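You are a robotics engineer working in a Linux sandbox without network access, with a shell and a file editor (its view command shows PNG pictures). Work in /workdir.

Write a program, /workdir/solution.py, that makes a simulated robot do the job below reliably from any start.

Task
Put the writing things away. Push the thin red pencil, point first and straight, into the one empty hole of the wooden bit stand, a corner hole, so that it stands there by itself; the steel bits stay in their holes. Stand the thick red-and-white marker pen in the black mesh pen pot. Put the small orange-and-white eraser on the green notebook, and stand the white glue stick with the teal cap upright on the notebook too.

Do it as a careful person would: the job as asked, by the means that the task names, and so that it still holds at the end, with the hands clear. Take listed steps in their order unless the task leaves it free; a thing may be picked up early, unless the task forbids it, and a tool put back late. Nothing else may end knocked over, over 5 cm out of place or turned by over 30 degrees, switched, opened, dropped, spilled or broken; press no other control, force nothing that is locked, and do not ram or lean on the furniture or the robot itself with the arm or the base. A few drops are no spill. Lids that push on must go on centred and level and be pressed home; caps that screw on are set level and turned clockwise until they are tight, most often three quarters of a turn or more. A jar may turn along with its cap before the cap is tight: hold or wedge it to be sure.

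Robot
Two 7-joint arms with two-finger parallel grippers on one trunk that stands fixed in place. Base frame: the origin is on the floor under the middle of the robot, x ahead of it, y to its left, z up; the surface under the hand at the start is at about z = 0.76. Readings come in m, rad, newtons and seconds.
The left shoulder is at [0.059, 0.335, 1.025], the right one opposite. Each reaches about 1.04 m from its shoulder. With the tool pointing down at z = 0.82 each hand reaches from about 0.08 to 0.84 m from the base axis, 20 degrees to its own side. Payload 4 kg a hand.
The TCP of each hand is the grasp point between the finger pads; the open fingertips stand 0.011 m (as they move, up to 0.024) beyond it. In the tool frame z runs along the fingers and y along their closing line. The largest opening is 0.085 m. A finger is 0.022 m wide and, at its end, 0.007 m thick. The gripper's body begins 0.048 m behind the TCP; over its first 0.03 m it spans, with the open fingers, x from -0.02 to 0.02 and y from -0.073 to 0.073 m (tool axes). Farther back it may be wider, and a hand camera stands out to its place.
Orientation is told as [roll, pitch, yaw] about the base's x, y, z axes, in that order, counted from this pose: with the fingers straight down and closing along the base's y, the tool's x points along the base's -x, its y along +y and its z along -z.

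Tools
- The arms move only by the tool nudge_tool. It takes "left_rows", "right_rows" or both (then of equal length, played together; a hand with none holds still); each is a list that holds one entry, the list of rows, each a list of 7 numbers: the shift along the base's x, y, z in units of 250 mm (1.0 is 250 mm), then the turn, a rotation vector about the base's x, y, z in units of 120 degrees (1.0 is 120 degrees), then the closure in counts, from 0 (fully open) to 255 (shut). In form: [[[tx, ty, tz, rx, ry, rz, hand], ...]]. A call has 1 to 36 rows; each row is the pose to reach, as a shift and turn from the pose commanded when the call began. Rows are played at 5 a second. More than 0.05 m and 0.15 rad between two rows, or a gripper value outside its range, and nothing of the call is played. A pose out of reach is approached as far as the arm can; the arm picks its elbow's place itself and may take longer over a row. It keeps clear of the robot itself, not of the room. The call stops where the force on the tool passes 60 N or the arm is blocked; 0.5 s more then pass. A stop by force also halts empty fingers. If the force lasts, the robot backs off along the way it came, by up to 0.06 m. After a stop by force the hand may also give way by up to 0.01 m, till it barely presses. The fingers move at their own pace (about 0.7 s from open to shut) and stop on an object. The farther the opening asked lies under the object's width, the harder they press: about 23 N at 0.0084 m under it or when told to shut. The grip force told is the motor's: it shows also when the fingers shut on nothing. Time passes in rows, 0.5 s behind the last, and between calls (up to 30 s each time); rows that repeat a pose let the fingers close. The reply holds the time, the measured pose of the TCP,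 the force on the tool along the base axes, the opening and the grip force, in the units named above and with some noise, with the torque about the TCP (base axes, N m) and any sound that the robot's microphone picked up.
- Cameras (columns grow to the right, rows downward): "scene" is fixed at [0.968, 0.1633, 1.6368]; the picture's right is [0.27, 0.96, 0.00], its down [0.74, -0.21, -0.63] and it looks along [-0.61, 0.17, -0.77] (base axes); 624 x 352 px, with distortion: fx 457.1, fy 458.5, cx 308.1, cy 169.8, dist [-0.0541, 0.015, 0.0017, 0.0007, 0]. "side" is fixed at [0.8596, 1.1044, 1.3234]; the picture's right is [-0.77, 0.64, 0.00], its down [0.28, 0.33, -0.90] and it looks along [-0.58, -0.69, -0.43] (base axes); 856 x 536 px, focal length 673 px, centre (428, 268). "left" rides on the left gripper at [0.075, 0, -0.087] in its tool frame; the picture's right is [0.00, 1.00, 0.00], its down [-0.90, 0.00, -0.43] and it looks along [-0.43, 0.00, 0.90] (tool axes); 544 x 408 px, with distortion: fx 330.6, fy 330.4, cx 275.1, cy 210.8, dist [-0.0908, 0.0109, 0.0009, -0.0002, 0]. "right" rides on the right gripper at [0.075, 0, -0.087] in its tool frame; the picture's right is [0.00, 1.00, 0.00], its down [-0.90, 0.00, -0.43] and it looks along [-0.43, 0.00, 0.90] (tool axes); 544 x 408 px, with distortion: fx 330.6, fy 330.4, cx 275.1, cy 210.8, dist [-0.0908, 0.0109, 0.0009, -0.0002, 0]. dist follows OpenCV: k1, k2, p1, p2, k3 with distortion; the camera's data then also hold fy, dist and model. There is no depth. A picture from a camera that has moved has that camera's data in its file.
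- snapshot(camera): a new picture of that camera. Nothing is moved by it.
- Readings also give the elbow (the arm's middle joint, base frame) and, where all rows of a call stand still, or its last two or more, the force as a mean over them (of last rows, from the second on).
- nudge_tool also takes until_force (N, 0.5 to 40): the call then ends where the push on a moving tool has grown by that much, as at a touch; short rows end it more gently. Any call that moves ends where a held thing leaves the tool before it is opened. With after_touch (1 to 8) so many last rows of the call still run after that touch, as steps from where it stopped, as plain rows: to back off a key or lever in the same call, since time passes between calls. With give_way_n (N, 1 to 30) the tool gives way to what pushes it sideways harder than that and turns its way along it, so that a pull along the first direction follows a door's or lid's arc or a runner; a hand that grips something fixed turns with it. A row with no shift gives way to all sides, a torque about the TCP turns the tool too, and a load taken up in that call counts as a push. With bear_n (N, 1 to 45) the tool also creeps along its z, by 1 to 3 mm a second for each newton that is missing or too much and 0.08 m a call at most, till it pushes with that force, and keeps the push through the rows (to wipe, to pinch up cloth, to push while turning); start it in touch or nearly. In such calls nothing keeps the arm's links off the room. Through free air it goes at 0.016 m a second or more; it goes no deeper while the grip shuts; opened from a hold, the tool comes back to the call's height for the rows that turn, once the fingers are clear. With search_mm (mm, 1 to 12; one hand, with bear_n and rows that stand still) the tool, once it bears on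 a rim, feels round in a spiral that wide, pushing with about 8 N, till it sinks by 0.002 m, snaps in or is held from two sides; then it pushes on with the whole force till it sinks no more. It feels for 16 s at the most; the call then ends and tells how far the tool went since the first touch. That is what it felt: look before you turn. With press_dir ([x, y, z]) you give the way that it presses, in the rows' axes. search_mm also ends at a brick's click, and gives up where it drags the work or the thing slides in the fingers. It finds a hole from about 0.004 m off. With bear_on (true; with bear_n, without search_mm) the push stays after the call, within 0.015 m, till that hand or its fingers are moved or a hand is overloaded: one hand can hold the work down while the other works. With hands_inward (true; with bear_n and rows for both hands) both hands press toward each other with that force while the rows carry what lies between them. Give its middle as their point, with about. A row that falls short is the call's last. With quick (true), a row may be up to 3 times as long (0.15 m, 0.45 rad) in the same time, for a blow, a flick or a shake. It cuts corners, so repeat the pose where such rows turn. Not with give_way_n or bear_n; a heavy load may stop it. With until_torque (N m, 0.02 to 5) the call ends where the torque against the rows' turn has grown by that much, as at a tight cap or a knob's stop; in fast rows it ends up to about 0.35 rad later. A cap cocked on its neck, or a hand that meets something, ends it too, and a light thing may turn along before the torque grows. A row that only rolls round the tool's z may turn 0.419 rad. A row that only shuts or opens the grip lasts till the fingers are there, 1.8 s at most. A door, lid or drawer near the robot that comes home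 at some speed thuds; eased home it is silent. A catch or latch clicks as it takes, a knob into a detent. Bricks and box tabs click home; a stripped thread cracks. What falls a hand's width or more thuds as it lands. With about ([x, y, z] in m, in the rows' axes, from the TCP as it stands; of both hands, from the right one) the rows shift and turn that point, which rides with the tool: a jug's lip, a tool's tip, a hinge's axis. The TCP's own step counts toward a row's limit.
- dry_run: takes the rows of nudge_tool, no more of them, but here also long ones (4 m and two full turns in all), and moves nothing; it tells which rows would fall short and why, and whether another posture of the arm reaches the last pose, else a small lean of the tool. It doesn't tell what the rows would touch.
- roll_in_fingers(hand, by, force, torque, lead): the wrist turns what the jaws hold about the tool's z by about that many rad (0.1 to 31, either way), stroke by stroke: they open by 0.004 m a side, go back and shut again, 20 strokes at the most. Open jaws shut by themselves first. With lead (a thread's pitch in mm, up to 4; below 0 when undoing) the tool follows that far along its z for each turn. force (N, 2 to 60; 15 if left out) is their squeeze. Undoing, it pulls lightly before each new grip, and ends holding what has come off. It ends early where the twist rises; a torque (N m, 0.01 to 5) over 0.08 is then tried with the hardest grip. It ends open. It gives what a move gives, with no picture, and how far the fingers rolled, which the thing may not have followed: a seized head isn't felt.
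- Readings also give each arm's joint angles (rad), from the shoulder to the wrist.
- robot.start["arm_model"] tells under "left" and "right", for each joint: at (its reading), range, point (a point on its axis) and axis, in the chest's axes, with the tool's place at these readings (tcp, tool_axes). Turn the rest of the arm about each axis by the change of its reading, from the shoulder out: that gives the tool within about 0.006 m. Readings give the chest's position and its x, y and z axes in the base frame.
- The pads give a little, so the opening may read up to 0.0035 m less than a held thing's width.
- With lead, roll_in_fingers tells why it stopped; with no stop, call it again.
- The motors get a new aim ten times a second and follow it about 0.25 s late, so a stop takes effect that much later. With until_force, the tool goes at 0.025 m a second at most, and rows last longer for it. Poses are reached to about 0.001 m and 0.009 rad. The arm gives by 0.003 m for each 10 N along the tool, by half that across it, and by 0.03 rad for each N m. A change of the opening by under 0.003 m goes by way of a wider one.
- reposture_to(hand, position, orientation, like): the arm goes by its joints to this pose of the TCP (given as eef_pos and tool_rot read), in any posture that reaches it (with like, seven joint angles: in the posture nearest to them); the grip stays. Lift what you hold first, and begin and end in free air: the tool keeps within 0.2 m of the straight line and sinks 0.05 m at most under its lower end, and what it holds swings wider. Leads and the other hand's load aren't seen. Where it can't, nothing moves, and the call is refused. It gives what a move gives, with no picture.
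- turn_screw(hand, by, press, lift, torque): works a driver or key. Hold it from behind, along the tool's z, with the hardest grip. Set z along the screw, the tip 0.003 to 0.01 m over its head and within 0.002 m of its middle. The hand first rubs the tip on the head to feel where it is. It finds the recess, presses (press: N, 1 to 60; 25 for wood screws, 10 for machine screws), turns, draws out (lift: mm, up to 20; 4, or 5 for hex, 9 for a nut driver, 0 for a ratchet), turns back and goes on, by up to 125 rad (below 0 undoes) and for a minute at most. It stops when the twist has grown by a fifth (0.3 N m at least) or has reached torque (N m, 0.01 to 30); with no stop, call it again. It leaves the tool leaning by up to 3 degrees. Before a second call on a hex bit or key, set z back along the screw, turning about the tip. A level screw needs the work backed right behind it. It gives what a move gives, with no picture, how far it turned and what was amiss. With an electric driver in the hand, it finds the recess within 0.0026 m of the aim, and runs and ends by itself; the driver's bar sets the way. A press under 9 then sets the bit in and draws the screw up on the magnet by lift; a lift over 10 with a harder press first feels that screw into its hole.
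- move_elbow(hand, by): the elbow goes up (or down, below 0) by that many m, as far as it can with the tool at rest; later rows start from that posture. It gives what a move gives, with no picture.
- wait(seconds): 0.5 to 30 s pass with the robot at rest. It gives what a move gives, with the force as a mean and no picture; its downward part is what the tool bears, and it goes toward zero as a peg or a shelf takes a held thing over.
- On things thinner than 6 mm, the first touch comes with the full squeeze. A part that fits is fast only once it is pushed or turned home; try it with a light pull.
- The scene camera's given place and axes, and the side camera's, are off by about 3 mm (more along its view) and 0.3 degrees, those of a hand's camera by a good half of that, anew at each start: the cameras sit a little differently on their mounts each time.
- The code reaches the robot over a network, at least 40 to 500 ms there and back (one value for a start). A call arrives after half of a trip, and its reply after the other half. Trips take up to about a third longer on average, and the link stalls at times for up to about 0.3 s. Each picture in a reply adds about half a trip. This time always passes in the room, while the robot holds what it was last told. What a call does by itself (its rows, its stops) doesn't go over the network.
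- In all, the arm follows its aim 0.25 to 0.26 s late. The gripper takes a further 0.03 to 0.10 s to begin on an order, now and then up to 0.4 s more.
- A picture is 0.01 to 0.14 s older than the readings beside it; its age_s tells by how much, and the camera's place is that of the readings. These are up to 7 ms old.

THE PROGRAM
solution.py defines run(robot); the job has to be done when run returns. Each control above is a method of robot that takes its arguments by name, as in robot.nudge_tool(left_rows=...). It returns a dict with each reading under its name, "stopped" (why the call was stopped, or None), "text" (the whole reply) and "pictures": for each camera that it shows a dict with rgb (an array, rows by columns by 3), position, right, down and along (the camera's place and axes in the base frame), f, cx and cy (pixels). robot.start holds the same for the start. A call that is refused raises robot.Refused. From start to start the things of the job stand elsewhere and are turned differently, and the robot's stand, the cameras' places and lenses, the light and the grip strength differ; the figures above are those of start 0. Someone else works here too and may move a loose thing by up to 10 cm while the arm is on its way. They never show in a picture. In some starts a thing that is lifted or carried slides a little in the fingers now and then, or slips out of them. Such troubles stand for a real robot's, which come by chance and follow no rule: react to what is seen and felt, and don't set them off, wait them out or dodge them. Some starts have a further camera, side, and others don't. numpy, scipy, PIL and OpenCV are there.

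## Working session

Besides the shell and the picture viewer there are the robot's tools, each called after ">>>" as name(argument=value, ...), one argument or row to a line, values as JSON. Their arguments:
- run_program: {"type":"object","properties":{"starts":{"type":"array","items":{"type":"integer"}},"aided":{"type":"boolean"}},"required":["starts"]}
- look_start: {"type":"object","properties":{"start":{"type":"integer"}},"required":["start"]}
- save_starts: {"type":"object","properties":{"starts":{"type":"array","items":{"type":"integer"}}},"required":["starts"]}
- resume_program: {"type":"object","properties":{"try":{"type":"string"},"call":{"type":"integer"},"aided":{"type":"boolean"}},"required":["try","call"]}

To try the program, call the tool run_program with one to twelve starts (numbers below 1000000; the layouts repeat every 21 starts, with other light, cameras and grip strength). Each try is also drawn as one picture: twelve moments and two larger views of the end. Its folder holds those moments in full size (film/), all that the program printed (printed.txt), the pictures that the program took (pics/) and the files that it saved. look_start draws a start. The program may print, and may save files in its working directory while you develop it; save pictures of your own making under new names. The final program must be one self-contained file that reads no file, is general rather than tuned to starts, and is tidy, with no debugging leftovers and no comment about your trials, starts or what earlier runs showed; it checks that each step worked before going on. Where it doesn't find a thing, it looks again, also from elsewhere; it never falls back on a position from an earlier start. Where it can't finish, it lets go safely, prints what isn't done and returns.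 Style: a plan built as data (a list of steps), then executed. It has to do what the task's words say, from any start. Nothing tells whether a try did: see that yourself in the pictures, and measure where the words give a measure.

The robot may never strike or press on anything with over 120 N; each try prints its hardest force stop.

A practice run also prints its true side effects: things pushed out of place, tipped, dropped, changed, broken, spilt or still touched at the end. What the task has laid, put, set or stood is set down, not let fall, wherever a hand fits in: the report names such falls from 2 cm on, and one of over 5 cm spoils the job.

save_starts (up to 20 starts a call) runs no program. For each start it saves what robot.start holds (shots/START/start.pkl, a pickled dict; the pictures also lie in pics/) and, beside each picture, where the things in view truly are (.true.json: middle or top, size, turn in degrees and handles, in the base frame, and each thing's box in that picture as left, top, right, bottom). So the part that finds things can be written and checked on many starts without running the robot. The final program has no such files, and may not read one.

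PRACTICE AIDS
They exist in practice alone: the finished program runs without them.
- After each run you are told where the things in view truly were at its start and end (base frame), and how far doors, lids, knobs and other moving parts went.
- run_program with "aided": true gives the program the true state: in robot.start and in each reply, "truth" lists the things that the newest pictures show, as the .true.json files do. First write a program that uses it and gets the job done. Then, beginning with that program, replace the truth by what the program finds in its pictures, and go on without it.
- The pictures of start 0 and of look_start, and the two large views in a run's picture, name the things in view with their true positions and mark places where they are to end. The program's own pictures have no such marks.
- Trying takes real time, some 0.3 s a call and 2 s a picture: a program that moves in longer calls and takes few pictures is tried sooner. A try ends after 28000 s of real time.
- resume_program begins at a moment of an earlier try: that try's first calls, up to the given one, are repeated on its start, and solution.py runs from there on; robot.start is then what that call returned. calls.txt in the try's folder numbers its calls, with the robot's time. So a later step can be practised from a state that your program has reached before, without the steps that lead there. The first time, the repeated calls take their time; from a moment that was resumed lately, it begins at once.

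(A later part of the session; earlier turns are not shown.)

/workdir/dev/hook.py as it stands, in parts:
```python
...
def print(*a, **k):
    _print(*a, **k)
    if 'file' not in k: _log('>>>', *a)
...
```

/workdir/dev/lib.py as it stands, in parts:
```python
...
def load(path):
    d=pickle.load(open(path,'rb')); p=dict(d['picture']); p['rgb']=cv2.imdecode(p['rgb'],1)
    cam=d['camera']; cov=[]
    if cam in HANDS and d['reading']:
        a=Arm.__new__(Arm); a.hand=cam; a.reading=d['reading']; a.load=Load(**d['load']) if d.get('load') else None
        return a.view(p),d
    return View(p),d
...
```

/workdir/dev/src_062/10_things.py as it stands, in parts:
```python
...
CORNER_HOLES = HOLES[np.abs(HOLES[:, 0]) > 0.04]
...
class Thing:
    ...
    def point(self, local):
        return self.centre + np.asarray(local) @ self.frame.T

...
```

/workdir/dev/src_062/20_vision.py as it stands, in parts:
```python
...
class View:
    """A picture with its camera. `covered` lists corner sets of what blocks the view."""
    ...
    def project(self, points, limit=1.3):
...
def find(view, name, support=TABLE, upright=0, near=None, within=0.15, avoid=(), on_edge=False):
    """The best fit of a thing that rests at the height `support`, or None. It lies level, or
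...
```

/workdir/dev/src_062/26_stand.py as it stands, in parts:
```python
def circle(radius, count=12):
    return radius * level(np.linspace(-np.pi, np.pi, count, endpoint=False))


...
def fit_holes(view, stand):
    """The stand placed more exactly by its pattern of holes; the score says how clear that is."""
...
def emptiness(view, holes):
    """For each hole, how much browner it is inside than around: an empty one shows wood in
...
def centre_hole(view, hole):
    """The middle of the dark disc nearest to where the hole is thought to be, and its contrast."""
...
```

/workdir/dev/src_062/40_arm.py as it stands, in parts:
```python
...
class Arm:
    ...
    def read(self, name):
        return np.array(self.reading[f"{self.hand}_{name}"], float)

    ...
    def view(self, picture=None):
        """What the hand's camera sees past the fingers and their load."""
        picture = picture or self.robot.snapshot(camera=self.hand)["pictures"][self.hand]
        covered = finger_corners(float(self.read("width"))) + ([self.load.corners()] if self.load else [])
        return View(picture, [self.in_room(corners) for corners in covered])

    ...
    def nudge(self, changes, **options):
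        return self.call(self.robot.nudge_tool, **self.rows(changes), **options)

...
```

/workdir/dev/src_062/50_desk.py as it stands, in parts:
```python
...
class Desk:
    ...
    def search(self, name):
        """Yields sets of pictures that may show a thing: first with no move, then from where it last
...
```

View /workdir/runs/063_start257/film.png

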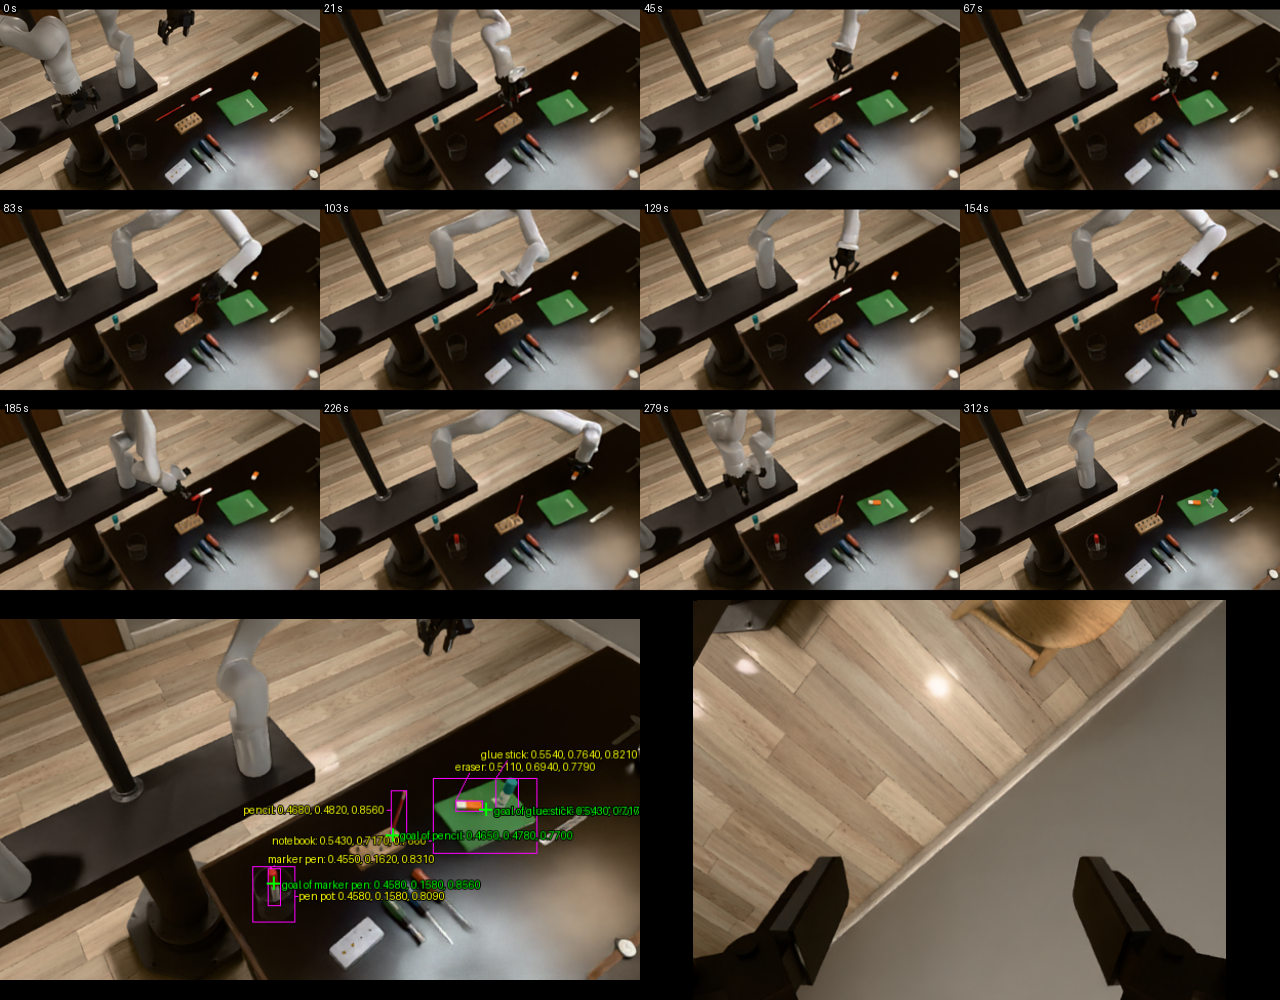

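>>> run_program(
  starts=[259,260,261,262,263,264,265,266,267,268,269,270],
)

```text
start 259: the program ran to its end; ended at 180 s after 114 calls; force stops 0; side effects: none; picture: runs/064_start259/film.png
truly, at the start (base frame, m): pencil middle [0.544, 0.092, 0.764], turned -135.0 degrees; stand hole for the size eight star bit top [0.661, 0.086, 0.77], turned -135.0 degrees; marker pen middle [0.686, 0.233, 0.769], turned -135.0 degrees; pen pot middle [0.38, -0.02, 0.809], turned -106.0 degrees; eraser middle [0.928, 0.424, 0.766], turned 153.0 degrees; notebook middle [0.9, 0.192, 0.766], turned -37.0 degrees; glue stick middle [0.417, -0.112, 0.808], turned -82.0 degrees; screw test block middle [0.622, -0.198, 0.77], turned -129.0 degrees; small cross bit middle [0.593, 0.018, 0.783], turned -45.0 degrees; narrow flat bit middle [0.612, -0.001, 0.783], turned -45.0 degrees; size twenty star bit middle [0.61, 0.035, 0.783], turned -45.0 degrees; four millimetre hex bit middle [0.629, 0.016, 0.783], turned -45.0 degrees; size fifteen star bit middle [0.627, 0.052, 0.783], turned -45.0 degrees; three millimetre hex bit middle [0.646, 0.033, 0.783], turned -45.0 degrees; magnetic bit handle middle [0.713, -0.126, 0.771], turned -44.0 degrees; bit stand middle [0.636, 0.043, 0.769], turned -135.0 degrees
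truly, at the end (base frame, m): pencil middle [0.662, 0.081, 0.856], turned 101.0 degrees; stand hole for the size eight star bit top [0.661, 0.086, 0.77], turned -135.0 degrees; marker pen middle [0.379, -0.021, 0.831], turned -117.0 degrees; pen pot middle [0.38, -0.02, 0.809], turned -106.0 degrees; eraser middle [0.895, 0.131, 0.779], turned 129.0 degrees; notebook middle [0.9, 0.192, 0.766], turned -37.0 degrees; glue stick middle [0.919, 0.21, 0.821], turned -166.0 degrees
truly, parts that move: right lamp switch turns from -9 (shut) to 9 (open) degrees: 9 at the start, 9 to 9 on the way, 9 at the end; ring light switch turns from -9 (shut) to 9 (open) degrees: 9 at the start, 9 to 9 on the way, 9 at the end
  the glue slipped out of the fingers

start 260: the program ran to its end; ended at 222 s after 153 calls; force stops 0; side effects: none; picture: runs/064_start260/film.png
truly, at the start (base frame, m): pencil middle [0.544, 0.021, 0.764], turned -135.0 degrees; stand hole for the size eight star bit top [0.661, 0.015, 0.77], turned -135.0 degrees; marker pen middle [0.686, 0.163, 0.769], turned -135.0 degrees; pen pot middle [0.434, -0.247, 0.809], turned 50.0 degrees; eraser middle [0.834, 0.32, 0.766], turned -123.0 degrees; notebook middle [0.909, 0.123, 0.766], turned -32.0 degrees; glue stick middle [0.528, -0.113, 0.808], turned 35.0 degrees
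truly, at the end (base frame, m): pencil middle [0.663, 0.01, 0.856], turned 90.0 degrees; stand hole for the size eight star bit top [0.663, 0.013, 0.77], turned -136.0 degrees; marker pen middle [0.436, -0.244, 0.831], turned -102.0 degrees; pen pot middle [0.434, -0.247, 0.809], turned 50.0 degrees; eraser middle [0.887, 0.078, 0.779], turned -91.0 degrees; notebook middle [0.909, 0.123, 0.766], turned -32.0 degrees; glue stick middle [0.895, 0.151, 0.821], turned -25.0 degrees; right lamp switch middle [0.606, -0.982, 1.124], turned to 9.0 degrees (shut -9.0, open 9.0)
truly, parts that move: right lamp switch turns from -9 (shut) to 9 (open) degrees: 9 at the start, 9 to 9 on the way, 9 at the end
  the marker slipped out of the fingers
  the eraser slipped out of the fingers
  the glue slipped out of the fingers

start 261: the program ran to its end; ended at 243 s after 170 calls; force stops 0; side effects: none; picture: runs/064_start261/film.png
truly, at the start (base frame, m): pencil middle [0.544, 0.092, 0.764], turned -135.0 degrees; stand hole for the size eight star bit top [0.661, 0.086, 0.77], turned -135.0 degrees; marker pen middle [0.686, 0.233, 0.769], turned -135.0 degrees; pen pot middle [0.312, -0.093, 0.809], turned 25.0 degrees; eraser middle [0.792, 0.348, 0.766], turned -107.0 degrees; notebook middle [0.897, 0.198, 0.766], turned -125.0 degrees; glue stick middle [0.487, -0.126, 0.808], turned -2.0 degrees; small cross bit middle [0.593, 0.018, 0.783], turned -45.0 degrees; size twenty star bit middle [0.61, 0.035, 0.783], turned -45.0 degrees; size fifteen star bit middle [0.627, 0.052, 0.783], turned -45.0 degrees
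truly, at the end (base frame, m): pencil middle [0.662, 0.081, 0.856], turned 95.0 degrees; stand hole for the size eight star bit top [0.662, 0.085, 0.77], turned -135.0 degrees; marker pen middle [0.31, -0.09, 0.831], turned -132.0 degrees; pen pot middle [0.312, -0.093, 0.809], turned 25.0 degrees; eraser middle [0.836, 0.204, 0.779], turned -95.0 degrees; notebook middle [0.899, 0.2, 0.766], turned -126.0 degrees; glue stick middle [0.917, 0.185, 0.821], turned 85.0 degrees; right lamp switch middle [0.606, -0.911, 1.124], turned to 9.0 degrees (shut -9.0, open 9.0); ring light switch middle [0.646, -0.872, 1.124], turned to 9.0 degrees (shut -9.0, open 9.0)
truly, parts that move: right lamp switch turns from -9 (shut) to 9 (open) degrees: 9 at the start, 9 to 9 on the way, 9 at the end; ring light switch turns from -9 (shut) to 9 (open) degrees: 9 at the start, 9 to 9 on the way, 9 at the end
  the pencil slipped out of the fingers
  the eraser slipped out of the fingers
  the left arm finds no way there
  the left arm finds no way there

start 262: the program ran to its end; ended at 301 s after 160 calls; force stops 0; side effects: none; picture: runs/064_start262/film.png
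truly, at the start (base frame, m): pencil middle [0.52, -0.15, 0.764], turned -90.0 degrees; stand hole for the size eight star bit top [0.607, -0.072, 0.77], turned -90.0 degrees; marker pen middle [0.52, 0.05, 0.769], turned -90.0 degrees; pen pot middle [0.476, -0.353, 0.809], turned -156.0 degrees; eraser middle [0.654, 0.412, 0.766], turned 15.0 degrees; notebook middle [0.797, 0.076, 0.766], turned 80.0 degrees; glue stick middle [0.519, -0.44, 0.808], turned 6.0 degrees; small cross bit middle [0.607, -0.168, 0.783], turned 0.0 degrees; size twenty star bit middle [0.607, -0.144, 0.783], turned 0.0 degrees; size fifteen star bit middle [0.607, -0.12, 0.783], turned 0.0 degrees; size ten star bit middle [0.607, -0.096, 0.783], turned 0.0 degrees; narrow flat bit middle [0.633, -0.168, 0.783], turned 0.0 degrees; four millimetre hex bit middle [0.633, -0.144, 0.783], turned 0.0 degrees; three millimetre hex bit middle [0.633, -0.12, 0.783], turned 0.0 degrees; bit stand middle [0.62, -0.12, 0.769], turned -90.0 degrees; two and a half millimetre hex bit middle [0.633, -0.096, 0.783], turned 0.0 degrees
truly, at the end (base frame, m): pencil middle [0.517, -0.152, 0.764], turned -91.0 degrees; stand hole for the size eight star bit top [0.607, -0.072, 0.77], turned -90.0 degrees; marker pen middle [0.48, -0.348, 0.831], turned -94.0 degrees; pen pot middle [0.476, -0.353, 0.809], turned -156.0 degrees; eraser middle [0.751, 0.088, 0.779], turned -40.0 degrees; notebook middle [0.797, 0.076, 0.766], turned 80.0 degrees; glue stick middle [0.823, 0.109, 0.821], turned -78.0 degrees
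truly, parts that move: calliper slide slides from 0 (shut) to 100 (open) mm: -0 at the start, -0 to -0 on the way, -0 at the end
  the right arm finds no way there
  the right arm finds no way there
  the left arm finds no way there
  the left arm finds no way there
  the left arm finds no way there
  the left arm finds no way there
  the left arm finds no way there
  the left arm finds no way there
  the left arm finds no way there
  the left arm finds no way there
  the left arm finds no way there
  the left arm finds no way there
  the left arm finds no way there
  the left arm finds no way there
  the left arm finds no way there
  the left arm finds no way there
  the left arm finds no way there
  the left arm finds no way there
  the left arm finds no way there
  the left arm finds no way there
  the left arm finds no way there
  the left arm finds no way there
  the left arm finds no way there
  the left arm finds no way there
  the left arm finds no way there
  the left arm finds no way there
  the left arm finds no way there
  the left arm finds no way there
  the left arm finds no way there
  the left arm finds no way there
NOT DONE: push the pencil into the empty hole of the bit stand

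start 263: the program ran to its end; ended at 197 s after 112 calls; force stops 0; side effects: none; picture: runs/064_start263/film.png
truly, at the start (base frame, m): pencil middle [0.42, 0.4, 0.764], turned -90.0 degrees; stand hole for the size eight star bit top [0.507, 0.478, 0.77], turned -90.0 degrees; marker pen middle [0.42, 0.6, 0.769], turned -90.0 degrees; pen pot middle [0.497, 0.101, 0.809], turned 36.0 degrees; eraser middle [0.429, 0.833, 0.766], turned -17.0 degrees; notebook middle [0.703, 0.67, 0.766], turned -87.0 degrees; glue stick middle [0.469, 0.259, 0.808], turned 85.0 degrees; size ten star bit middle [0.507, 0.454, 0.783], turned 0.0 degrees; size fifteen star bit middle [0.507, 0.43, 0.783], turned 0.0 degrees; size twenty star bit middle [0.507, 0.406, 0.783], turned 0.0 degrees; small cross bit middle [0.507, 0.382, 0.783], turned 0.0 degrees; two and a half millimetre hex bit middle [0.533, 0.454, 0.783], turned 0.0 degrees; two millimetre hex bit middle [0.533, 0.478, 0.783], turned 0.0 degrees; three millimetre hex bit middle [0.533, 0.43, 0.783], turned 0.0 degrees; four millimetre hex bit middle [0.533, 0.406, 0.783], turned 0.0 degrees; bit stand middle [0.52, 0.43, 0.769], turned -90.0 degrees
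truly, at the end (base frame, m): pencil middle [0.504, 0.481, 0.856], turned -48.0 degrees; stand hole for the size eight star bit top [0.507, 0.478, 0.77], turned -90.0 degrees; marker pen middle [0.495, 0.102, 0.831], turned -80.0 degrees; pen pot middle [0.497, 0.101, 0.809], turned 36.0 degrees; eraser middle [0.648, 0.664, 0.779], turned 19.0 degrees; notebook middle [0.703, 0.67, 0.766], turned -87.0 degrees; glue stick middle [0.727, 0.671, 0.821], turned 74.0 degrees
  the marker slipped out of the fingers

start 264: the program ran to its end; ended at 240 s after 166 calls; force stops 0; side effects: none; picture: runs/064_start264/film.png
truly, at the start (base frame, m): pencil middle [0.32, 0.45, 0.764], turned -90.0 degrees; stand hole for the size eight star bit top [0.407, 0.528, 0.77], turned -90.0 degrees; marker pen middle [0.32, 0.65, 0.769], turned -90.0 degrees; pen pot middle [0.33, 0.221, 0.809], turned 152.0 degrees; eraser middle [0.355, 0.925, 0.766], turned -94.0 degrees; notebook middle [0.676, 0.694, 0.766], turned 113.0 degrees; glue stick middle [0.441, 0.154, 0.808], turned 51.0 degrees; two millimetre hex bit middle [0.433, 0.528, 0.783], turned 0.0 degrees; size ten star bit middle [0.407, 0.504, 0.783], turned 0.0 degrees; two and a half millimetre hex bit middle [0.433, 0.504, 0.783], turned 0.0 degrees; size fifteen star bit middle [0.407, 0.48, 0.783], turned 0.0 degrees; three millimetre hex bit middle [0.433, 0.48, 0.783], turned 0.0 degrees; size twenty star bit middle [0.407, 0.456, 0.783], turned 0.0 degrees; four millimetre hex bit middle [0.433, 0.456, 0.783], turned 0.0 degrees; bit stand middle [0.42, 0.48, 0.769], turned -90.0 degrees; small cross bit middle [0.407, 0.432, 0.783], turned 0.0 degrees
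truly, at the end (base frame, m): pencil middle [0.402, 0.53, 0.856], turned -3.0 degrees; stand hole for the size eight star bit top [0.405, 0.529, 0.77], turned -89.0 degrees; marker pen middle [0.334, 0.222, 0.831], turned -127.0 degrees; pen pot middle [0.33, 0.221, 0.809], turned 152.0 degrees; eraser middle [0.628, 0.674, 0.779], turned -173.0 degrees; notebook middle [0.676, 0.694, 0.766], turned 113.0 degrees; glue stick middle [0.7, 0.705, 0.821], turned -16.0 degrees
  the marker slipped out of the fingers
  the marker slipped out of the fingers
  the marker slipped out of the fingers
  the eraser slipped out of the fingers

start 265: the program ran to its end; ended at 189 s after 127 calls; force stops 0; side effects: none; picture: runs/064_start265/film.png
truly, at the start (base frame, m): pencil middle [0.509, -0.014, 0.764], turned -135.0 degrees; stand hole for the size eight star bit top [0.626, -0.02, 0.77], turned -135.0 degrees; marker pen middle [0.651, 0.127, 0.769], turned -135.0 degrees; pen pot middle [0.325, -0.189, 0.809], turned 68.0 degrees; eraser middle [0.894, 0.221, 0.766], turned 120.0 degrees; notebook middle [0.838, 0.056, 0.766], turned 132.0 degrees; glue stick middle [0.552, -0.163, 0.808], turned 170.0 degrees; small cross bit middle [0.558, -0.088, 0.783], turned -45.0 degrees; narrow flat bit middle [0.576, -0.107, 0.783], turned -45.0 degrees; size twenty star bit middle [0.575, -0.071, 0.783], turned -45.0 degrees; four millimetre hex bit middle [0.593, -0.09, 0.783], turned -45.0 degrees; size fifteen star bit middle [0.592, -0.054, 0.783], turned -45.0 degrees; three millimetre hex bit middle [0.61, -0.073, 0.783], turned -45.0 degrees; bit stand middle [0.601, -0.064, 0.769], turned -135.0 degrees; size ten star bit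 middle [0.609, -0.037, 0.783], turned -45.0 degrees; two and a half millimetre hex bit middle [0.627, -0.056, 0.783], turned -45.0 degrees
truly, at the end (base frame, m): pencil middle [0.627, -0.024, 0.856], turned 111.0 degrees; stand hole for the size eight star bit top [0.626, -0.021, 0.77], turned -135.0 degrees; marker pen middle [0.313, -0.175, 0.829], turned 154.0 degrees; pen pot middle [0.323, -0.188, 0.809], turned 68.0 degrees; eraser middle [0.82, 0.001, 0.779], turned 118.0 degrees; notebook middle [0.838, 0.056, 0.766], turned 132.0 degrees; glue stick middle [0.814, 0.079, 0.821], turned -104.0 degrees; right lamp switch middle [0.571, -1.017, 1.124], turned to 9.0 degrees (shut -9.0, open 9.0); ring light switch middle [0.61, -0.978, 1.124], turned to 9.0 degrees (shut -9.0, open 9.0)
truly, parts that move: right lamp switch turns from -9 (shut) to 9 (open) degrees: 9 at the start, 9 to 9 on the way, 9 at the end; ring light switch turns from -9 (shut) to 9 (open) degrees: 9 at the start, 9 to 9 on the way, 9 at the end
  the marker slipped out of the fingers over the pot
  the glue slipped out of the fingers

start 266: the program ran to its end; ended at 248 s after 146 calls; force stops 0; side effects: none; picture: runs/064_start266/film.png
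truly, at the start (base frame, m): pencil middle [0.509, 0.057, 0.764], turned -135.0 degrees; stand hole for the size eight star bit top [0.626, 0.05, 0.77], turned -135.0 degrees; marker pen middle [0.651, 0.198, 0.769], turned -135.0 degrees; pen pot middle [0.335, -0.171, 0.809], turned -73.0 degrees; eraser middle [0.727, 0.27, 0.766], turned 126.0 degrees; notebook middle [0.868, -0.03, 0.766], turned 54.0 degrees; glue stick middle [0.495, 0.089, 0.808], turned 123.0 degrees; right slotted screw middle [0.564, -0.261, 0.777], turned -129.0 degrees; left slotted screw middle [0.579, -0.243, 0.777], turned -129.0 degrees; small cross bit middle [0.558, -0.018, 0.783], turned -45.0 degrees; narrow flat bit middle [0.576, -0.036, 0.783], turned -45.0 degrees; screw test block middle [0.587, -0.233, 0.77], turned -129.0 degrees; four millimetre hex bit middle [0.593, -0.019, 0.783], turned -45.0 degrees; size twenty star bit middle [0.575, -0.001, 0.783], turned -45.0 degrees; size fifteen star bit middle [0.592, 0.016, 0.783], turned -45.0 degrees; three millimetre hex bit middle [0.61, -0.002, 0.783], turned -45.0 degrees
truly, at the end (base frame, m): pencil middle [0.62, 0.053, 0.856], turned -17.0 degrees; stand hole for the size eight star bit top [0.624, 0.052, 0.77], turned -134.0 degrees; marker pen middle [0.333, -0.173, 0.831], turned -117.0 degrees; pen pot middle [0.335, -0.171, 0.809], turned -73.0 degrees; eraser middle [0.832, 0.004, 0.779], turned 144.0 degrees; notebook middle [0.868, -0.03, 0.766], turned 54.0 degrees; glue stick middle [0.867, -0.061, 0.821], turned 140.0 degrees; right lamp switch middle [0.571, -0.947, 1.124], turned to 9.0 degrees (shut -9.0, open 9.0); ring light switch middle [0.61, -0.907, 1.124], turned to 9.0 degrees (shut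 -9.0, open 9.0); left lamp switch middle [0.65, -0.868, 1.124], turned to 9.0 degrees (shut -9.0, open 9.0)
truly, parts that move: right lamp switch turns from -9 (shut) to 9 (open) degrees: 9 at the start, 9 to 9 on the way, 9 at the end; ring light switch turns from -9 (shut) to 9 (open) degrees: 9 at the start, 9 to 9 on the way, 9 at the end; left lamp switch turns from -9 (shut) to 9 (open) degrees: 9 at the start, 9 to 9 on the way, 9 at the end
  the glue slipped out of the fingers

start 267: the program ran to its end; ended at 166 s after 101 calls; force stops 0; side effects: none; picture: runs/064_start267/film.png
truly, at the start (base frame, m): pencil middle [0.544, -0.049, 0.764], turned -135.0 degrees; stand hole for the size eight star bit top [0.661, -0.056, 0.77], turned -135.0 degrees; marker pen middle [0.686, 0.092, 0.769], turned -135.0 degrees; pen pot middle [0.537, -0.262, 0.809], turned -13.0 degrees; eraser middle [0.776, 0.228, 0.766], turned -57.0 degrees; notebook middle [0.875, 0.006, 0.766], turned 49.0 degrees; glue stick middle [0.531, -0.012, 0.808], turned -165.0 degrees; small cross bit middle [0.593, -0.124, 0.783], turned -45.0 degrees; narrow flat bit middle [0.612, -0.142, 0.783], turned -45.0 degrees; size twenty star bit middle [0.61, -0.107, 0.783], turned -45.0 degrees; four millimetre hex bit middle [0.629, -0.125, 0.783], turned -45.0 degrees; size fifteen star bit middle [0.627, -0.09, 0.783], turned -45.0 degrees; three millimetre hex bit middle [0.646, -0.108, 0.783], turned -45.0 degrees; bit stand middle [0.636, -0.099, 0.769], turned -135.0 degrees; size ten star bit middle [0.644, -0.073, 0.783], turned -45.0 degrees; right slotted screw middle [0.6, -0.367, 0.777], turned -129.0 degrees
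truly, at the end (base frame, m): pencil middle [0.662, -0.06, 0.856], turned 115.0 degrees; stand hole for the size eight star bit top [0.661, -0.057, 0.77], turned -135.0 degrees; marker pen middle [0.534, -0.272, 0.831], turned -70.0 degrees; pen pot middle [0.537, -0.262, 0.809], turned -13.0 degrees; eraser middle [0.841, 0.04, 0.779], turned -9.0 degrees; notebook middle [0.875, 0.006, 0.766], turned 49.0 degrees; glue stick middle [0.896, -0.009, 0.821], turned 169.0 degrees

start 268: the program ran to its end; ended at 153 s after 100 calls; force stops 0; side effects: none; picture: runs/064_start268/film.png
truly, at the start (base frame, m): pencil middle [0.544, 0.021, 0.764], turned -135.0 degrees; stand hole for the size eight star bit top [0.661, 0.015, 0.77], turned -135.0 degrees; marker pen middle [0.686, 0.163, 0.769], turned -135.0 degrees; pen pot middle [0.498, -0.226, 0.809], turned 71.0 degrees; eraser middle [0.836, 0.364, 0.766], turned -159.0 degrees; notebook middle [0.928, -0.006, 0.766], turned -122.0 degrees; glue stick middle [0.355, -0.211, 0.808], turned -70.0 degrees; small cross bit middle [0.593, -0.053, 0.783], turned -45.0 degrees; narrow flat bit middle [0.612, -0.071, 0.783], turned -45.0 degrees; screw test block middle [0.622, -0.269, 0.77], turned -129.0 degrees; size twenty star bit middle [0.61, -0.036, 0.783], turned -45.0 degrees; four millimetre hex bit middle [0.629, -0.054, 0.783], turned -45.0 degrees; size fifteen star bit middle [0.627, -0.019, 0.783], turned -45.0 degrees; size ten star bit middle [0.644, -0.002, 0.783], turned -45.0 degrees; three millimetre hex bit middle [0.646, -0.037, 0.783], turned -45.0 degrees; bit stand middle [0.636, -0.028, 0.769], turned -135.0 degrees
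truly, at the end (base frame, m): pencil middle [0.662, 0.011, 0.856], turned 115.0 degrees; stand hole for the size eight star bit top [0.661, 0.015, 0.77], turned -135.0 degrees; marker pen middle [0.493, -0.231, 0.831], turned -100.0 degrees; pen pot middle [0.498, -0.226, 0.809], turned 71.0 degrees; eraser middle [0.883, 0.018, 0.779], turned 163.0 degrees; notebook middle [0.928, -0.006, 0.766], turned -122.0 degrees; glue stick middle [0.943, -0.023, 0.821], turned 33.0 degrees; right lamp switch middle [0.606, -0.982, 1.124], turned to 9.0 degrees (shut -9.0, open 9.0); ring light switch middle [0.646, -0.942, 1.124], turned to 9.0 degrees (shut -9.0, open 9.0)
truly, parts that move: right lamp switch turns from -9 (shut) to 9 (open) degrees: 9 at the start, 9 to 9 on the way, 9 at the end; ring light switch turns from -9 (shut) to 9 (open) degrees: 9 at the start, 9 to 9 on the way, 9 at the end

start 269: the program ran to its end; ended at 164 s after 103 calls; force stops 0; side effects: none; picture: runs/064_start269/film.png
truly, at the start (base frame, m): pencil middle [0.32, 0.35, 0.764], turned -90.0 degrees; stand hole for the size eight star bit top [0.407, 0.428, 0.77], turned -90.0 degrees; marker pen middle [0.32, 0.55, 0.769], turned -90.0 degrees; pen pot middle [0.394, 0.202, 0.809], turned 10.0 degrees; eraser middle [0.318, 0.878, 0.766], turned 28.0 degrees; notebook middle [0.55, 0.579, 0.766], turned -6.0 degrees; glue stick middle [0.283, 0.297, 0.808], turned 32.0 degrees; right slotted screw middle [0.584, 0.164, 0.777], turned -84.0 degrees; left slotted screw middle [0.581, 0.188, 0.777], turned -84.0 degrees; right cross screw middle [0.579, 0.212, 0.777], turned -84.0 degrees; screw test block middle [0.58, 0.2, 0.77], turned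 -84.0 degrees; left cross screw middle [0.576, 0.236, 0.777], turned -84.0 degrees; two millimetre hex bit middle [0.433, 0.428, 0.783], turned 0.0 degrees; size ten star bit middle [0.407, 0.404, 0.783], turned 0.0 degrees; two and a half millimetre hex bit middle [0.433, 0.404, 0.783], turned 0.0 degrees; size fifteen star bit middle [0.407, 0.38, 0.783], turned 0.0 degrees
truly, at the end (base frame, m): pencil middle [0.402, 0.431, 0.856], turned -32.0 degrees; stand hole for the size eight star bit top [0.407, 0.428, 0.77], turned -90.0 degrees; marker pen middle [0.396, 0.204, 0.831], turned -80.0 degrees; pen pot middle [0.394, 0.202, 0.809], turned 10.0 degrees; eraser middle [0.53, 0.634, 0.779], turned 38.0 degrees; notebook middle [0.55, 0.579, 0.766], turned -6.0 degrees; glue stick middle [0.526, 0.554, 0.821], turned 89.0 degrees

start 270: the program ran to its end; ended at 153 s after 99 calls; force stops 0; side effects: none; picture: runs/064_start270/film.png
truly, at the start (base frame, m): pencil middle [0.57, -0.2, 0.764], turned -90.0 degrees; stand hole for the size eight star bit top [0.657, -0.122, 0.77], turned -90.0 degrees; marker pen middle [0.57, 0.0, 0.769], turned -90.0 degrees; pen pot middle [0.618, -0.362, 0.809], turned 174.0 degrees; eraser middle [0.595, 0.394, 0.766], turned 117.0 degrees; notebook middle [0.732, 0.089, 0.766], turned -52.0 degrees; glue stick middle [0.652, -0.44, 0.808], turned -62.0 degrees; small cross bit middle [0.657, -0.218, 0.783], turned 0.0 degrees; size twenty star bit middle [0.657, -0.194, 0.783], turned 0.0 degrees; size fifteen star bit middle [0.657, -0.17, 0.783], turned 0.0 degrees; narrow flat bit middle [0.683, -0.218, 0.783], turned 0.0 degrees; four millimetre hex bit middle [0.683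, -0.194, 0.783], turned 0.0 degrees; size ten star bit middle [0.657, -0.146, 0.783], turned 0.0 degrees; three millimetre hex bit middle [0.683, -0.17, 0.783], turned 0.0 degrees; bit stand middle [0.67, -0.17, 0.769], turned -90.0 degrees; two and a half millimetre hex bit middle [0.683, -0.146, 0.783], turned 0.0 degrees
truly, at the end (base frame, m): pencil middle [0.653, -0.123, 0.856], turned 3.0 degrees; stand hole for the size eight star bit top [0.656, -0.122, 0.77], turned -90.0 degrees; marker pen middle [0.617, -0.357, 0.831], turned -56.0 degrees; pen pot middle [0.618, -0.362, 0.809], turned 174.0 degrees; eraser middle [0.81, 0.101, 0.779], turned 80.0 degrees; notebook middle [0.732, 0.089, 0.766], turned -52.0 degrees; glue stick middle [0.73, 0.085, 0.821], turned -129.0 degrees
truly, parts that move: calliper slide slides from 0 (shut) to 100 (open) mm: -0 at the start, -0 to -0 on the way, -0 at the end
```

View /workdir/runs/064_start262/film.png

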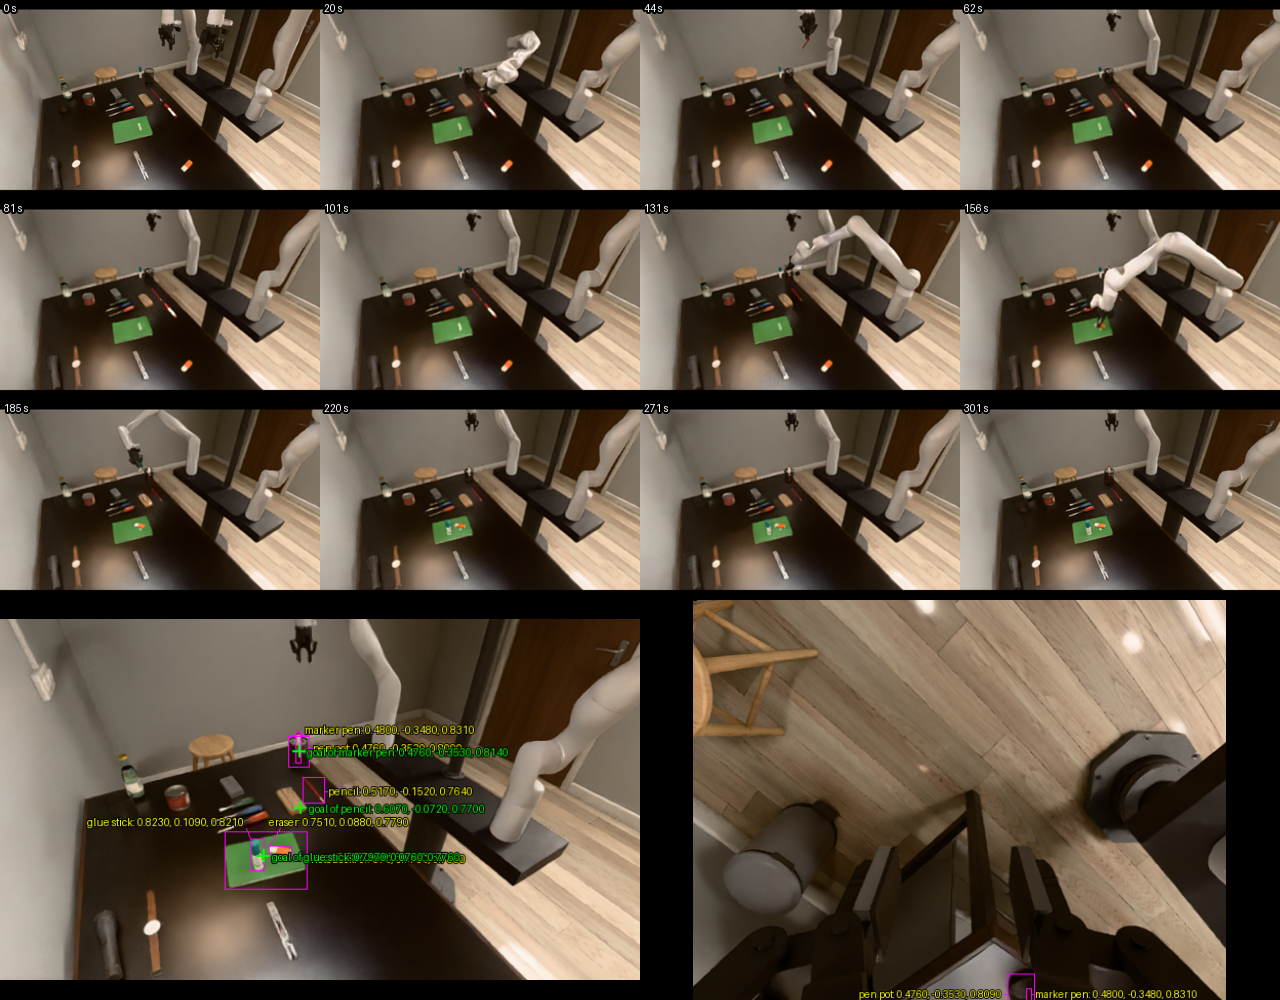

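```bash
cd /workdir && head -70 runs/064_start262/calls.txt | tr '\n' ';'; echo; ls runs/064_start262/pics | head -60 | tr '\n' ' '; echo; cat runs/064_start261/calls.txt | tr '\n' ';' | sed 's/nudge_tool/N/g; s/snapshot/S/g; s/dry_run/D/g'
```

```text
1 2.2 s dry_run;2 6.4 s nudge_tool;3 7.0 s dry_run;4 9.5 s nudge_tool;5 9.6 s snapshot;6 10.4 s dry_run;7 12.8 s nudge_tool;8 12.8 s snapshot;9 13.6 s dry_run;10 17.0 s nudge_tool;11 20.2 s nudge_tool;12 20.3 s snapshot;13 21.1 s dry_run;14 22.7 s nudge_tool;15 22.8 s snapshot;16 25.6 s nudge_tool;17 26.8 s nudge_tool;18 26.9 s snapshot;19 28.4 s nudge_tool;20 28.9 s dry_run;21 32.5 s nudge_tool;22 32.6 s snapshot;23 32.8 s snapshot;24 37.6 s nudge_tool;25 39.9 s reposture_to;26 44.0 s nudge_tool;27 44.8 s reposture_to;28 46.6 s dry_run;29 49.8 s nudge_tool;30 53.7 s nudge_tool;31 54.9 s nudge_tool;32 56.3 s nudge_tool;33 56.9 s dry_run;34 61.6 s nudge_tool;35 65.1 s nudge_tool;36 67.3 s reposture_to;37 71.0 s nudge_tool;38 71.8 s reposture_to;39 75.6 s nudge_tool;40 76.4 s reposture_to;41 80.2 s nudge_tool;42 81.0 s reposture_to;43 85.0 s nudge_tool;44 85.8 s reposture_to;45 89.8 s nudge_tool;46 90.6 s reposture_to;47 94.5 s nudge_tool;48 95.3 s reposture_to;49 99.2 s nudge_tool;50 100.0 s reposture_to;51 101.4 s dry_run;52 105.6 s nudge_tool;53 105.7 s snapshot;54 106.5 s dry_run;55 108.1 s nudge_tool;56 108.1 s snapshot;57 110.4 s nudge_tool;58 111.6 s nudge_tool;59 113.0 s nudge_tool;60 113.6 s dry_run;61 117.6 s nudge_tool;62 121.2 s nudge_tool;63 121.3 s snapshot;64 122.0 s dry_run;65 124.0 s nudge_tool;66 131.2 s nudge_tool;67 132.3 s nudge_tool;68 133.9 s nudge_tool;69 134.0 s snapshot;70 135.2 s dry_run;
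000_left.json 000_left.png 000_right.json 000_right.png 000_scene.json 000_scene.png 000_side.json 000_side.png 006_right.json 006_right.png 010_right.json 010_right.png 015_right.json 015_right.png 018_right.json 018_right.png 022_right.json 022_right.png 027_right.json 027_right.png 028_right.json 028_right.png 069_left.json 069_left.png 073_left.json 073_left.png 081_left.json 081_left.png 089_left.json 089_left.png 093_left.json 093_left.png 096_left.json 096_left.png 103_left.json 103_left.png 110_left.json 110_left.png 118_right.json 118_right.png 121_right.json 121_right.png 128_right.json 128_right.png 135_right.json 135_right.png 138_scene.json 138_scene.png 139_side.json 139_side.png 165_scene.json 165_scene.png 166_side.json 166_side.png 191_scene.json 191_scene.png 192_side.json 192_side.png 
1 4.9 s reposture_to;2 5.5 s D;3 9.8 s N;4 10.4 s D;5 13.1 s N;6 13.2 s S;7 14.0 s D;8 15.8 s N;9 15.8 s S;10 16.6 s D;11 18.3 s N;12 18.4 s S;13 19.2 s D;14 21.3 s N;15 21.4 s S;16 22.3 s D;17 24.2 s N;18 24.3 s S;19 27.2 s N;20 28.4 s N;21 28.4 s S;22 29.8 s N;23 30.5 s D;24 34.1 s N;25 34.1 s S;26 35.6 s N;27 37.8 s N;28 39.0 s N;29 40.5 s N;30 40.6 s S;31 41.4 s D;32 45.0 s N;33 48.3 s N;34 48.4 s S;35 49.5 s D;36 51.1 s N;37 51.1 s S;38 52.1 s D;39 53.9 s N;40 54.0 s S;41 57.0 s N;42 58.1 s N;43 59.5 s N;44 61.0 s D;45 63.4 s N;46 67.3 s N;47 68.5 s N;48 69.9 s N;49 70.5 s D;50 73.8 s N;51 77.0 s N;52 77.1 s S;53 77.8 s D;54 79.8 s N;55 79.8 s S;56 82.7 s N;57 83.9 s N;58 83.9 s S;59 85.3 s N;60 86.0 s D;61 89.5 s N;62 89.6 s S;63 91.0 s N;64 94.2 s N;65 94.2 s S;66 95.7 s N;67 98.4 s N;68 98.5 s S;69 98.6 s S;70 100.2 s N;71 102.8 s N;72 102.8 s S;73 104.3 s N;74 104.6 s S;75 106.0 s N;76 106.0 s S;77 107.1 s N;78 107.1 s S;79 108.1 s N;80 109.7 s N;81 110.2 s D;82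 111.8 s N;83 111.8 s S;84 112.3 s D;85 114.9 s N;86 114.9 s S;87 115.5 s D;88 119.7 s N;89 123.8 s N;90 123.9 s S;91 124.6 s D;92 126.4 s N;93 126.4 s S;94 128.6 s N;95 129.8 s N;96 131.1 s N;97 131.7 s D;98 135.7 s N;99 135.7 s S;100 136.3 s D;101 138.3 s N;102 145.3 s N;103 146.3 s N;104 147.9 s N;105 147.9 s S;106 148.8 s D;107 152.4 s N;108 152.4 s S;109 153.3 s D;110 155.1 s N;111 155.2 s S;112 157.4 s N;113 158.6 s N;114 160.0 s N;115 160.5 s D;116 162.8 s N;117 163.9 s N;118 165.5 s N;119 165.5 s S;120 170.6 s N;121 175.2 s reposture_to;122 179.2 s N;123 180.0 s reposture_to;124 181.2 s D;125 184.1 s N;126 184.2 s S;127 184.8 s D;128 186.5 s N;129 186.6 s S;130 186.8 s S;131 187.7 s D;132 189.5 s N;133 189.5 s S;134 190.5 s D;135 192.3 s N;136 192.3 s S;137 194.8 s N;138 196.5 s N;139 197.9 s N;140 198.4 s D;141 200.6 s N;142 200.7 s S;143 201.3 s D;144 203.4 s N;145 206.2 s N;146 207.4 s N;147 209.1 s N;148 209.2 s S;149 210.4 s D;150 213.8 s N;151 213.8 s S;152 214.9 s D;153 216.9 s N;154 216.9 s S;155 220.7 s N;156 221.9 s N;157 223.3 s N;158 223.8 s D;159 227.6 s N;160 227.7 s S;161 228.3 s D;162 230.3 s N;163 234.1 s N;164 235.1 s N;165 236.8 s N;166 236.9 s S;167 237.5 s D;168 242.7 s N;169 242.7 s S;170 242.8 s S;
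```

```bash
cd /workdir && cat runs/064_start262/pics/027_right.json | head -c 900; echo; cat dev/lib.py; python3 - <<'E'
import cv2,numpy as np
a=[cv2.imread(f'/workdir/runs/064_start262/pics/{n}_right.png') for n in ('010','027','028')]
cv2.imwrite('/workdir/view/o.png',np.hstack(a))
E
```

```text
{"position": [0.5769, -0.2594, 0.9448], "right": [-0.9991, 0.0415, -0.0057], "down": [0.0082, 0.3263, 0.9452], "along": [0.0411, 0.9444, -0.3264], "f": 330.6, "cx": 275.1, "cy": 210.8, "fy": 330.4, "dist": [-0.0908, 0.0109, 0.0009, -0.0002, 0], "model": "radial", "age_s": 0.023}
import sys,os,glob,pickle,time
exec(''.join(open(f'/workdir/src/{f}').read() for f in sorted(os.listdir('/workdir/src'))))
def load(path):
    d=pickle.load(open(path,'rb')); p=dict(d['picture']); p['rgb']=cv2.imdecode(p['rgb'],1)
    cam=d['camera']; cov=[]
    if cam in HANDS and d['reading']:
        a=Arm.__new__(Arm); a.hand=cam; a.reading=d['reading']; a.load=Load(**d['load']) if d.get('load') else None
        return a.view(p),d
    return View(p),d
def true_thing(d,n):
    t=d['truth'][n]; z=t.get('foot_top_z'); up=z and z[1]-z[0]>0.08
    return Thing(n,np.array(t['centre']),UP if up else level(np.radians(t['yaw'])))
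```

View /workdir/view/o.png

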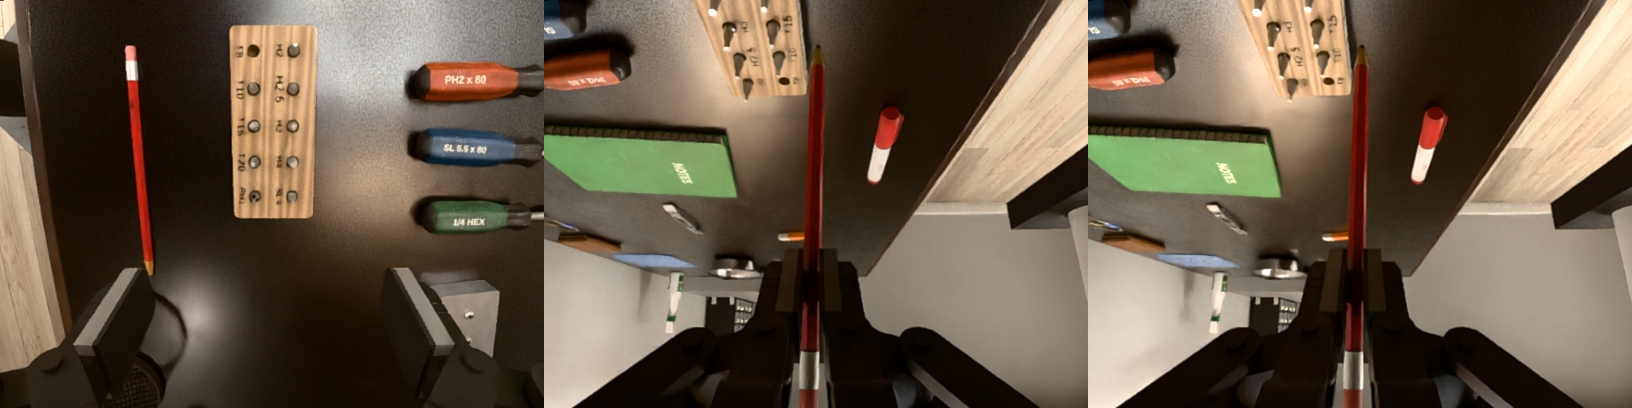

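```bash
cd /workdir && cat > dev/t2.py <<'E'
import json
exec(open('/workdir/dev/lib.py').read())
def pv(run,n):
    p=json.load(open(f'/workdir/runs/{run}/pics/{n}.json')); p['rgb']=cv2.imread(f'/workdir/runs/{run}/pics/{n}.png')[...,::-1].copy(); return View(p)
E
python3 - <<'E'
exec(open('/workdir/dev/t2.py').read())
R='064_start262'
v=pv(R,'010_right'); s=find(v,'stand'); print(s); s=fit_holes(v,s); print(s)
c=s.point(CORNER_HOLES); e=emptiness(v,c); print(e); h=c[np.argmax(e)]; print(h)
v=pv(R,'027_right')
hole,con=centre_hole(v,h); print(hole,con,emptiness(v,hole[None]),v.project(hole),v.project(h))
v=pv(R,'028_right'); print(find(v,'stand'))
u=v.project(hole).astype(int)
im=cv2.resize(v.rgb[u[1]-30:u[1]+30,u[0]-45:u[0]+45,::-1],None,fx=10,fy=10,interpolation=cv2.INTER_CUBIC)
for r in (0.003,0.005,0.0065):
    for p in v.project(hole+circle(r,24)): cv2.circle(im,tuple(((p-[u[0]-45,u[1]-30]+.5)*10).astype(int)),2,(0,255,0),-1)
cv2.imwrite('/workdir/view/o.png',im)
E
grep -h centre_hole runs/0[4-6][0-9]_start*/log.txt | awk '{print $2}' | sort -n | uniq -c | tr '\n' ';'
```

```text
Thing(name='stand', centre=array([ 0.61589814, -0.12419607,  0.7695    ]), axis=array([0.01944939, 0.99981084, 0.        ]), score=0.9419123530387878, on_edge=False)
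Thing(name='stand', centre=array([ 0.61345705, -0.12213829,  0.7695    ]), axis=array([0.0344438 , 0.99940664, 0.        ]), score=0.6875400543212891, on_edge=False)
[-0.01802775  0.00617599 -0.00046584  0.3542171 ]
[ 0.60211807 -0.073719    0.779     ]
[ 0.60961807 -0.068919    0.779     ] 0.6787835955619812 [0.2186144] [242.13392115  80.5792862 ] [251.75293648  75.64492276]
Thing(name='stand', centre=array([1.14816407, 0.45713255, 0.7695    ]), axis=array([ 0.66343342, -0.74823533,  0.        ]), score=0.7547028660774231, on_edge=False)
      1 0.73;      3 0.81;      3 0.83;      3 0.84;      1 0.85;      1 0.86;      1 0.87;      1 0.88;      4 0.89;      7 0.90;     18 0.91;     12 0.92;     13 0.93;     13 0.94;     13 0.95;     14 0.96;     22 0.97;     63 0.98;     64 0.99;      2 1.00;
```

View /workdir/view/o.png

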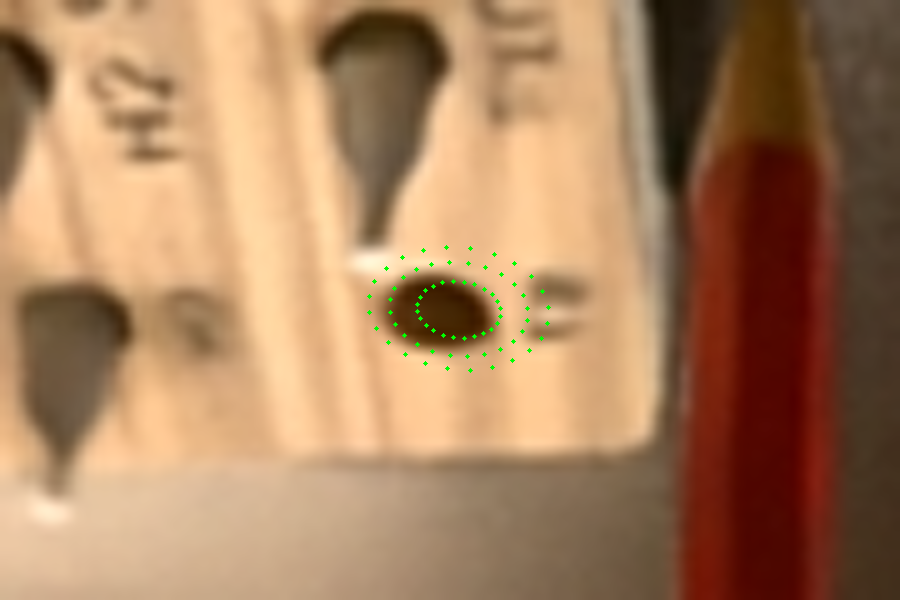

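```bash
cd /workdir && ls runs/064_start261/pics | grep png | tr '\n' ' '; echo; cat dev/holechk.py | head -40; python3 - <<'E'
import glob,re,numpy as np
a=[];b=[]
for f in sorted(glob.glob('/workdir/runs/0[3-6][0-9]_start*/log.txt')):
    L=open(f).read().split('\n')
    for i,l in enumerate(L):
        g=re.search(r'centre_hole (\S+) shift \[(\S+) (\S+)\]',l)
        if g:
            (a if 'see stand' in L[i+2] or 'emptiness' in L[i+1] else b).append((max(abs(float(g.group(2))),abs(float(g.group(3)))),float(g.group(1)),f.split('/')[3]))
for x in a,b:
    print(len(x),np.percentile([v[0] for v in x],[50,75,90,97]),sorted(x)[-8:])
E
```

```text
000_left.png 000_right.png 000_scene.png 000_side.png 008_left.png 011_left.png 015_left.png 018_left.png 022_left.png 025_left.png 030_left.png 036_left.png 042_left.png 045_left.png 049_left.png 064_left.png 068_left.png 071_left.png 076_left.png 080_left.png 084_left.png 085_left.png 088_left.png 091_left.png 093_left.png 095_left.png 101_left.png 104_left.png 109_left.png 113_left.png 120_left.png 127_left.png 130_left.png 134_left.png 143_left.png 151_left.png 155_left.png 156_left.png 159_left.png 162_left.png 169_left.png 176_left.png 179_left.png 182_left.png 189_left.png 196_left.png 199_scene.png 200_side.png 
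import sys,glob,json,cv2,numpy as np
sys.path.insert(0,'/workdir'); import solution as S
def load(f):
    j=json.load(open(f[:-4]+'.json')); j['rgb']=cv2.imread(f)[...,::-1]; return S.View(j)
if __name__=='__main__':
    hole=np.array([0.661,0.015,0.779]); ims=[]
    for n in ('060','070','080','090','100','110'):
        v=load(glob.glob(f'runs/050_start197/pics/{n}_*.png')[0])
        h,c=S.centre_hole(v,hole); print(n,np.round((h-hole)*1e3,1),round(c,2),S.emptiness(v,h[None]))
        u,w=v.project(h).astype(int); ims.append(cv2.resize(np.ascontiguousarray(v.rgb[w-30:w+30,u-30:u+30,::-1]),None,fx=4,fy=4,interpolation=cv2.INTER_NEAREST))
    cv2.imwrite('view/a.png',np.hstack(ims))
204 [2.1   3.3   4.5   5.973] [(5.7, 1.0, '036_start45'), (6.0, 0.98, '040_start35'), (6.3, 0.95, '040_start125'), (6.3, 0.96, '033_start4'), (6.3, 0.97, '040_start4'), (6.3, 0.99, '035_start45'), (6.6, 0.95, '032_start2'), (7.5, 0.93, '035_start45')]
192 [0.3 0.6 0.6 0.9] [(0.9, 0.99, '041_start3'), (0.9, 0.99, '051_start204'), (0.9, 0.99, '059_start235'), (0.9, 0.99, '059_start245'), (0.9, 0.99, '062_start2'), (1.2, 0.94, '049_start182'), (1.2, 0.98, '040_start125'), (1.2, 0.99, '040_start125')]
```

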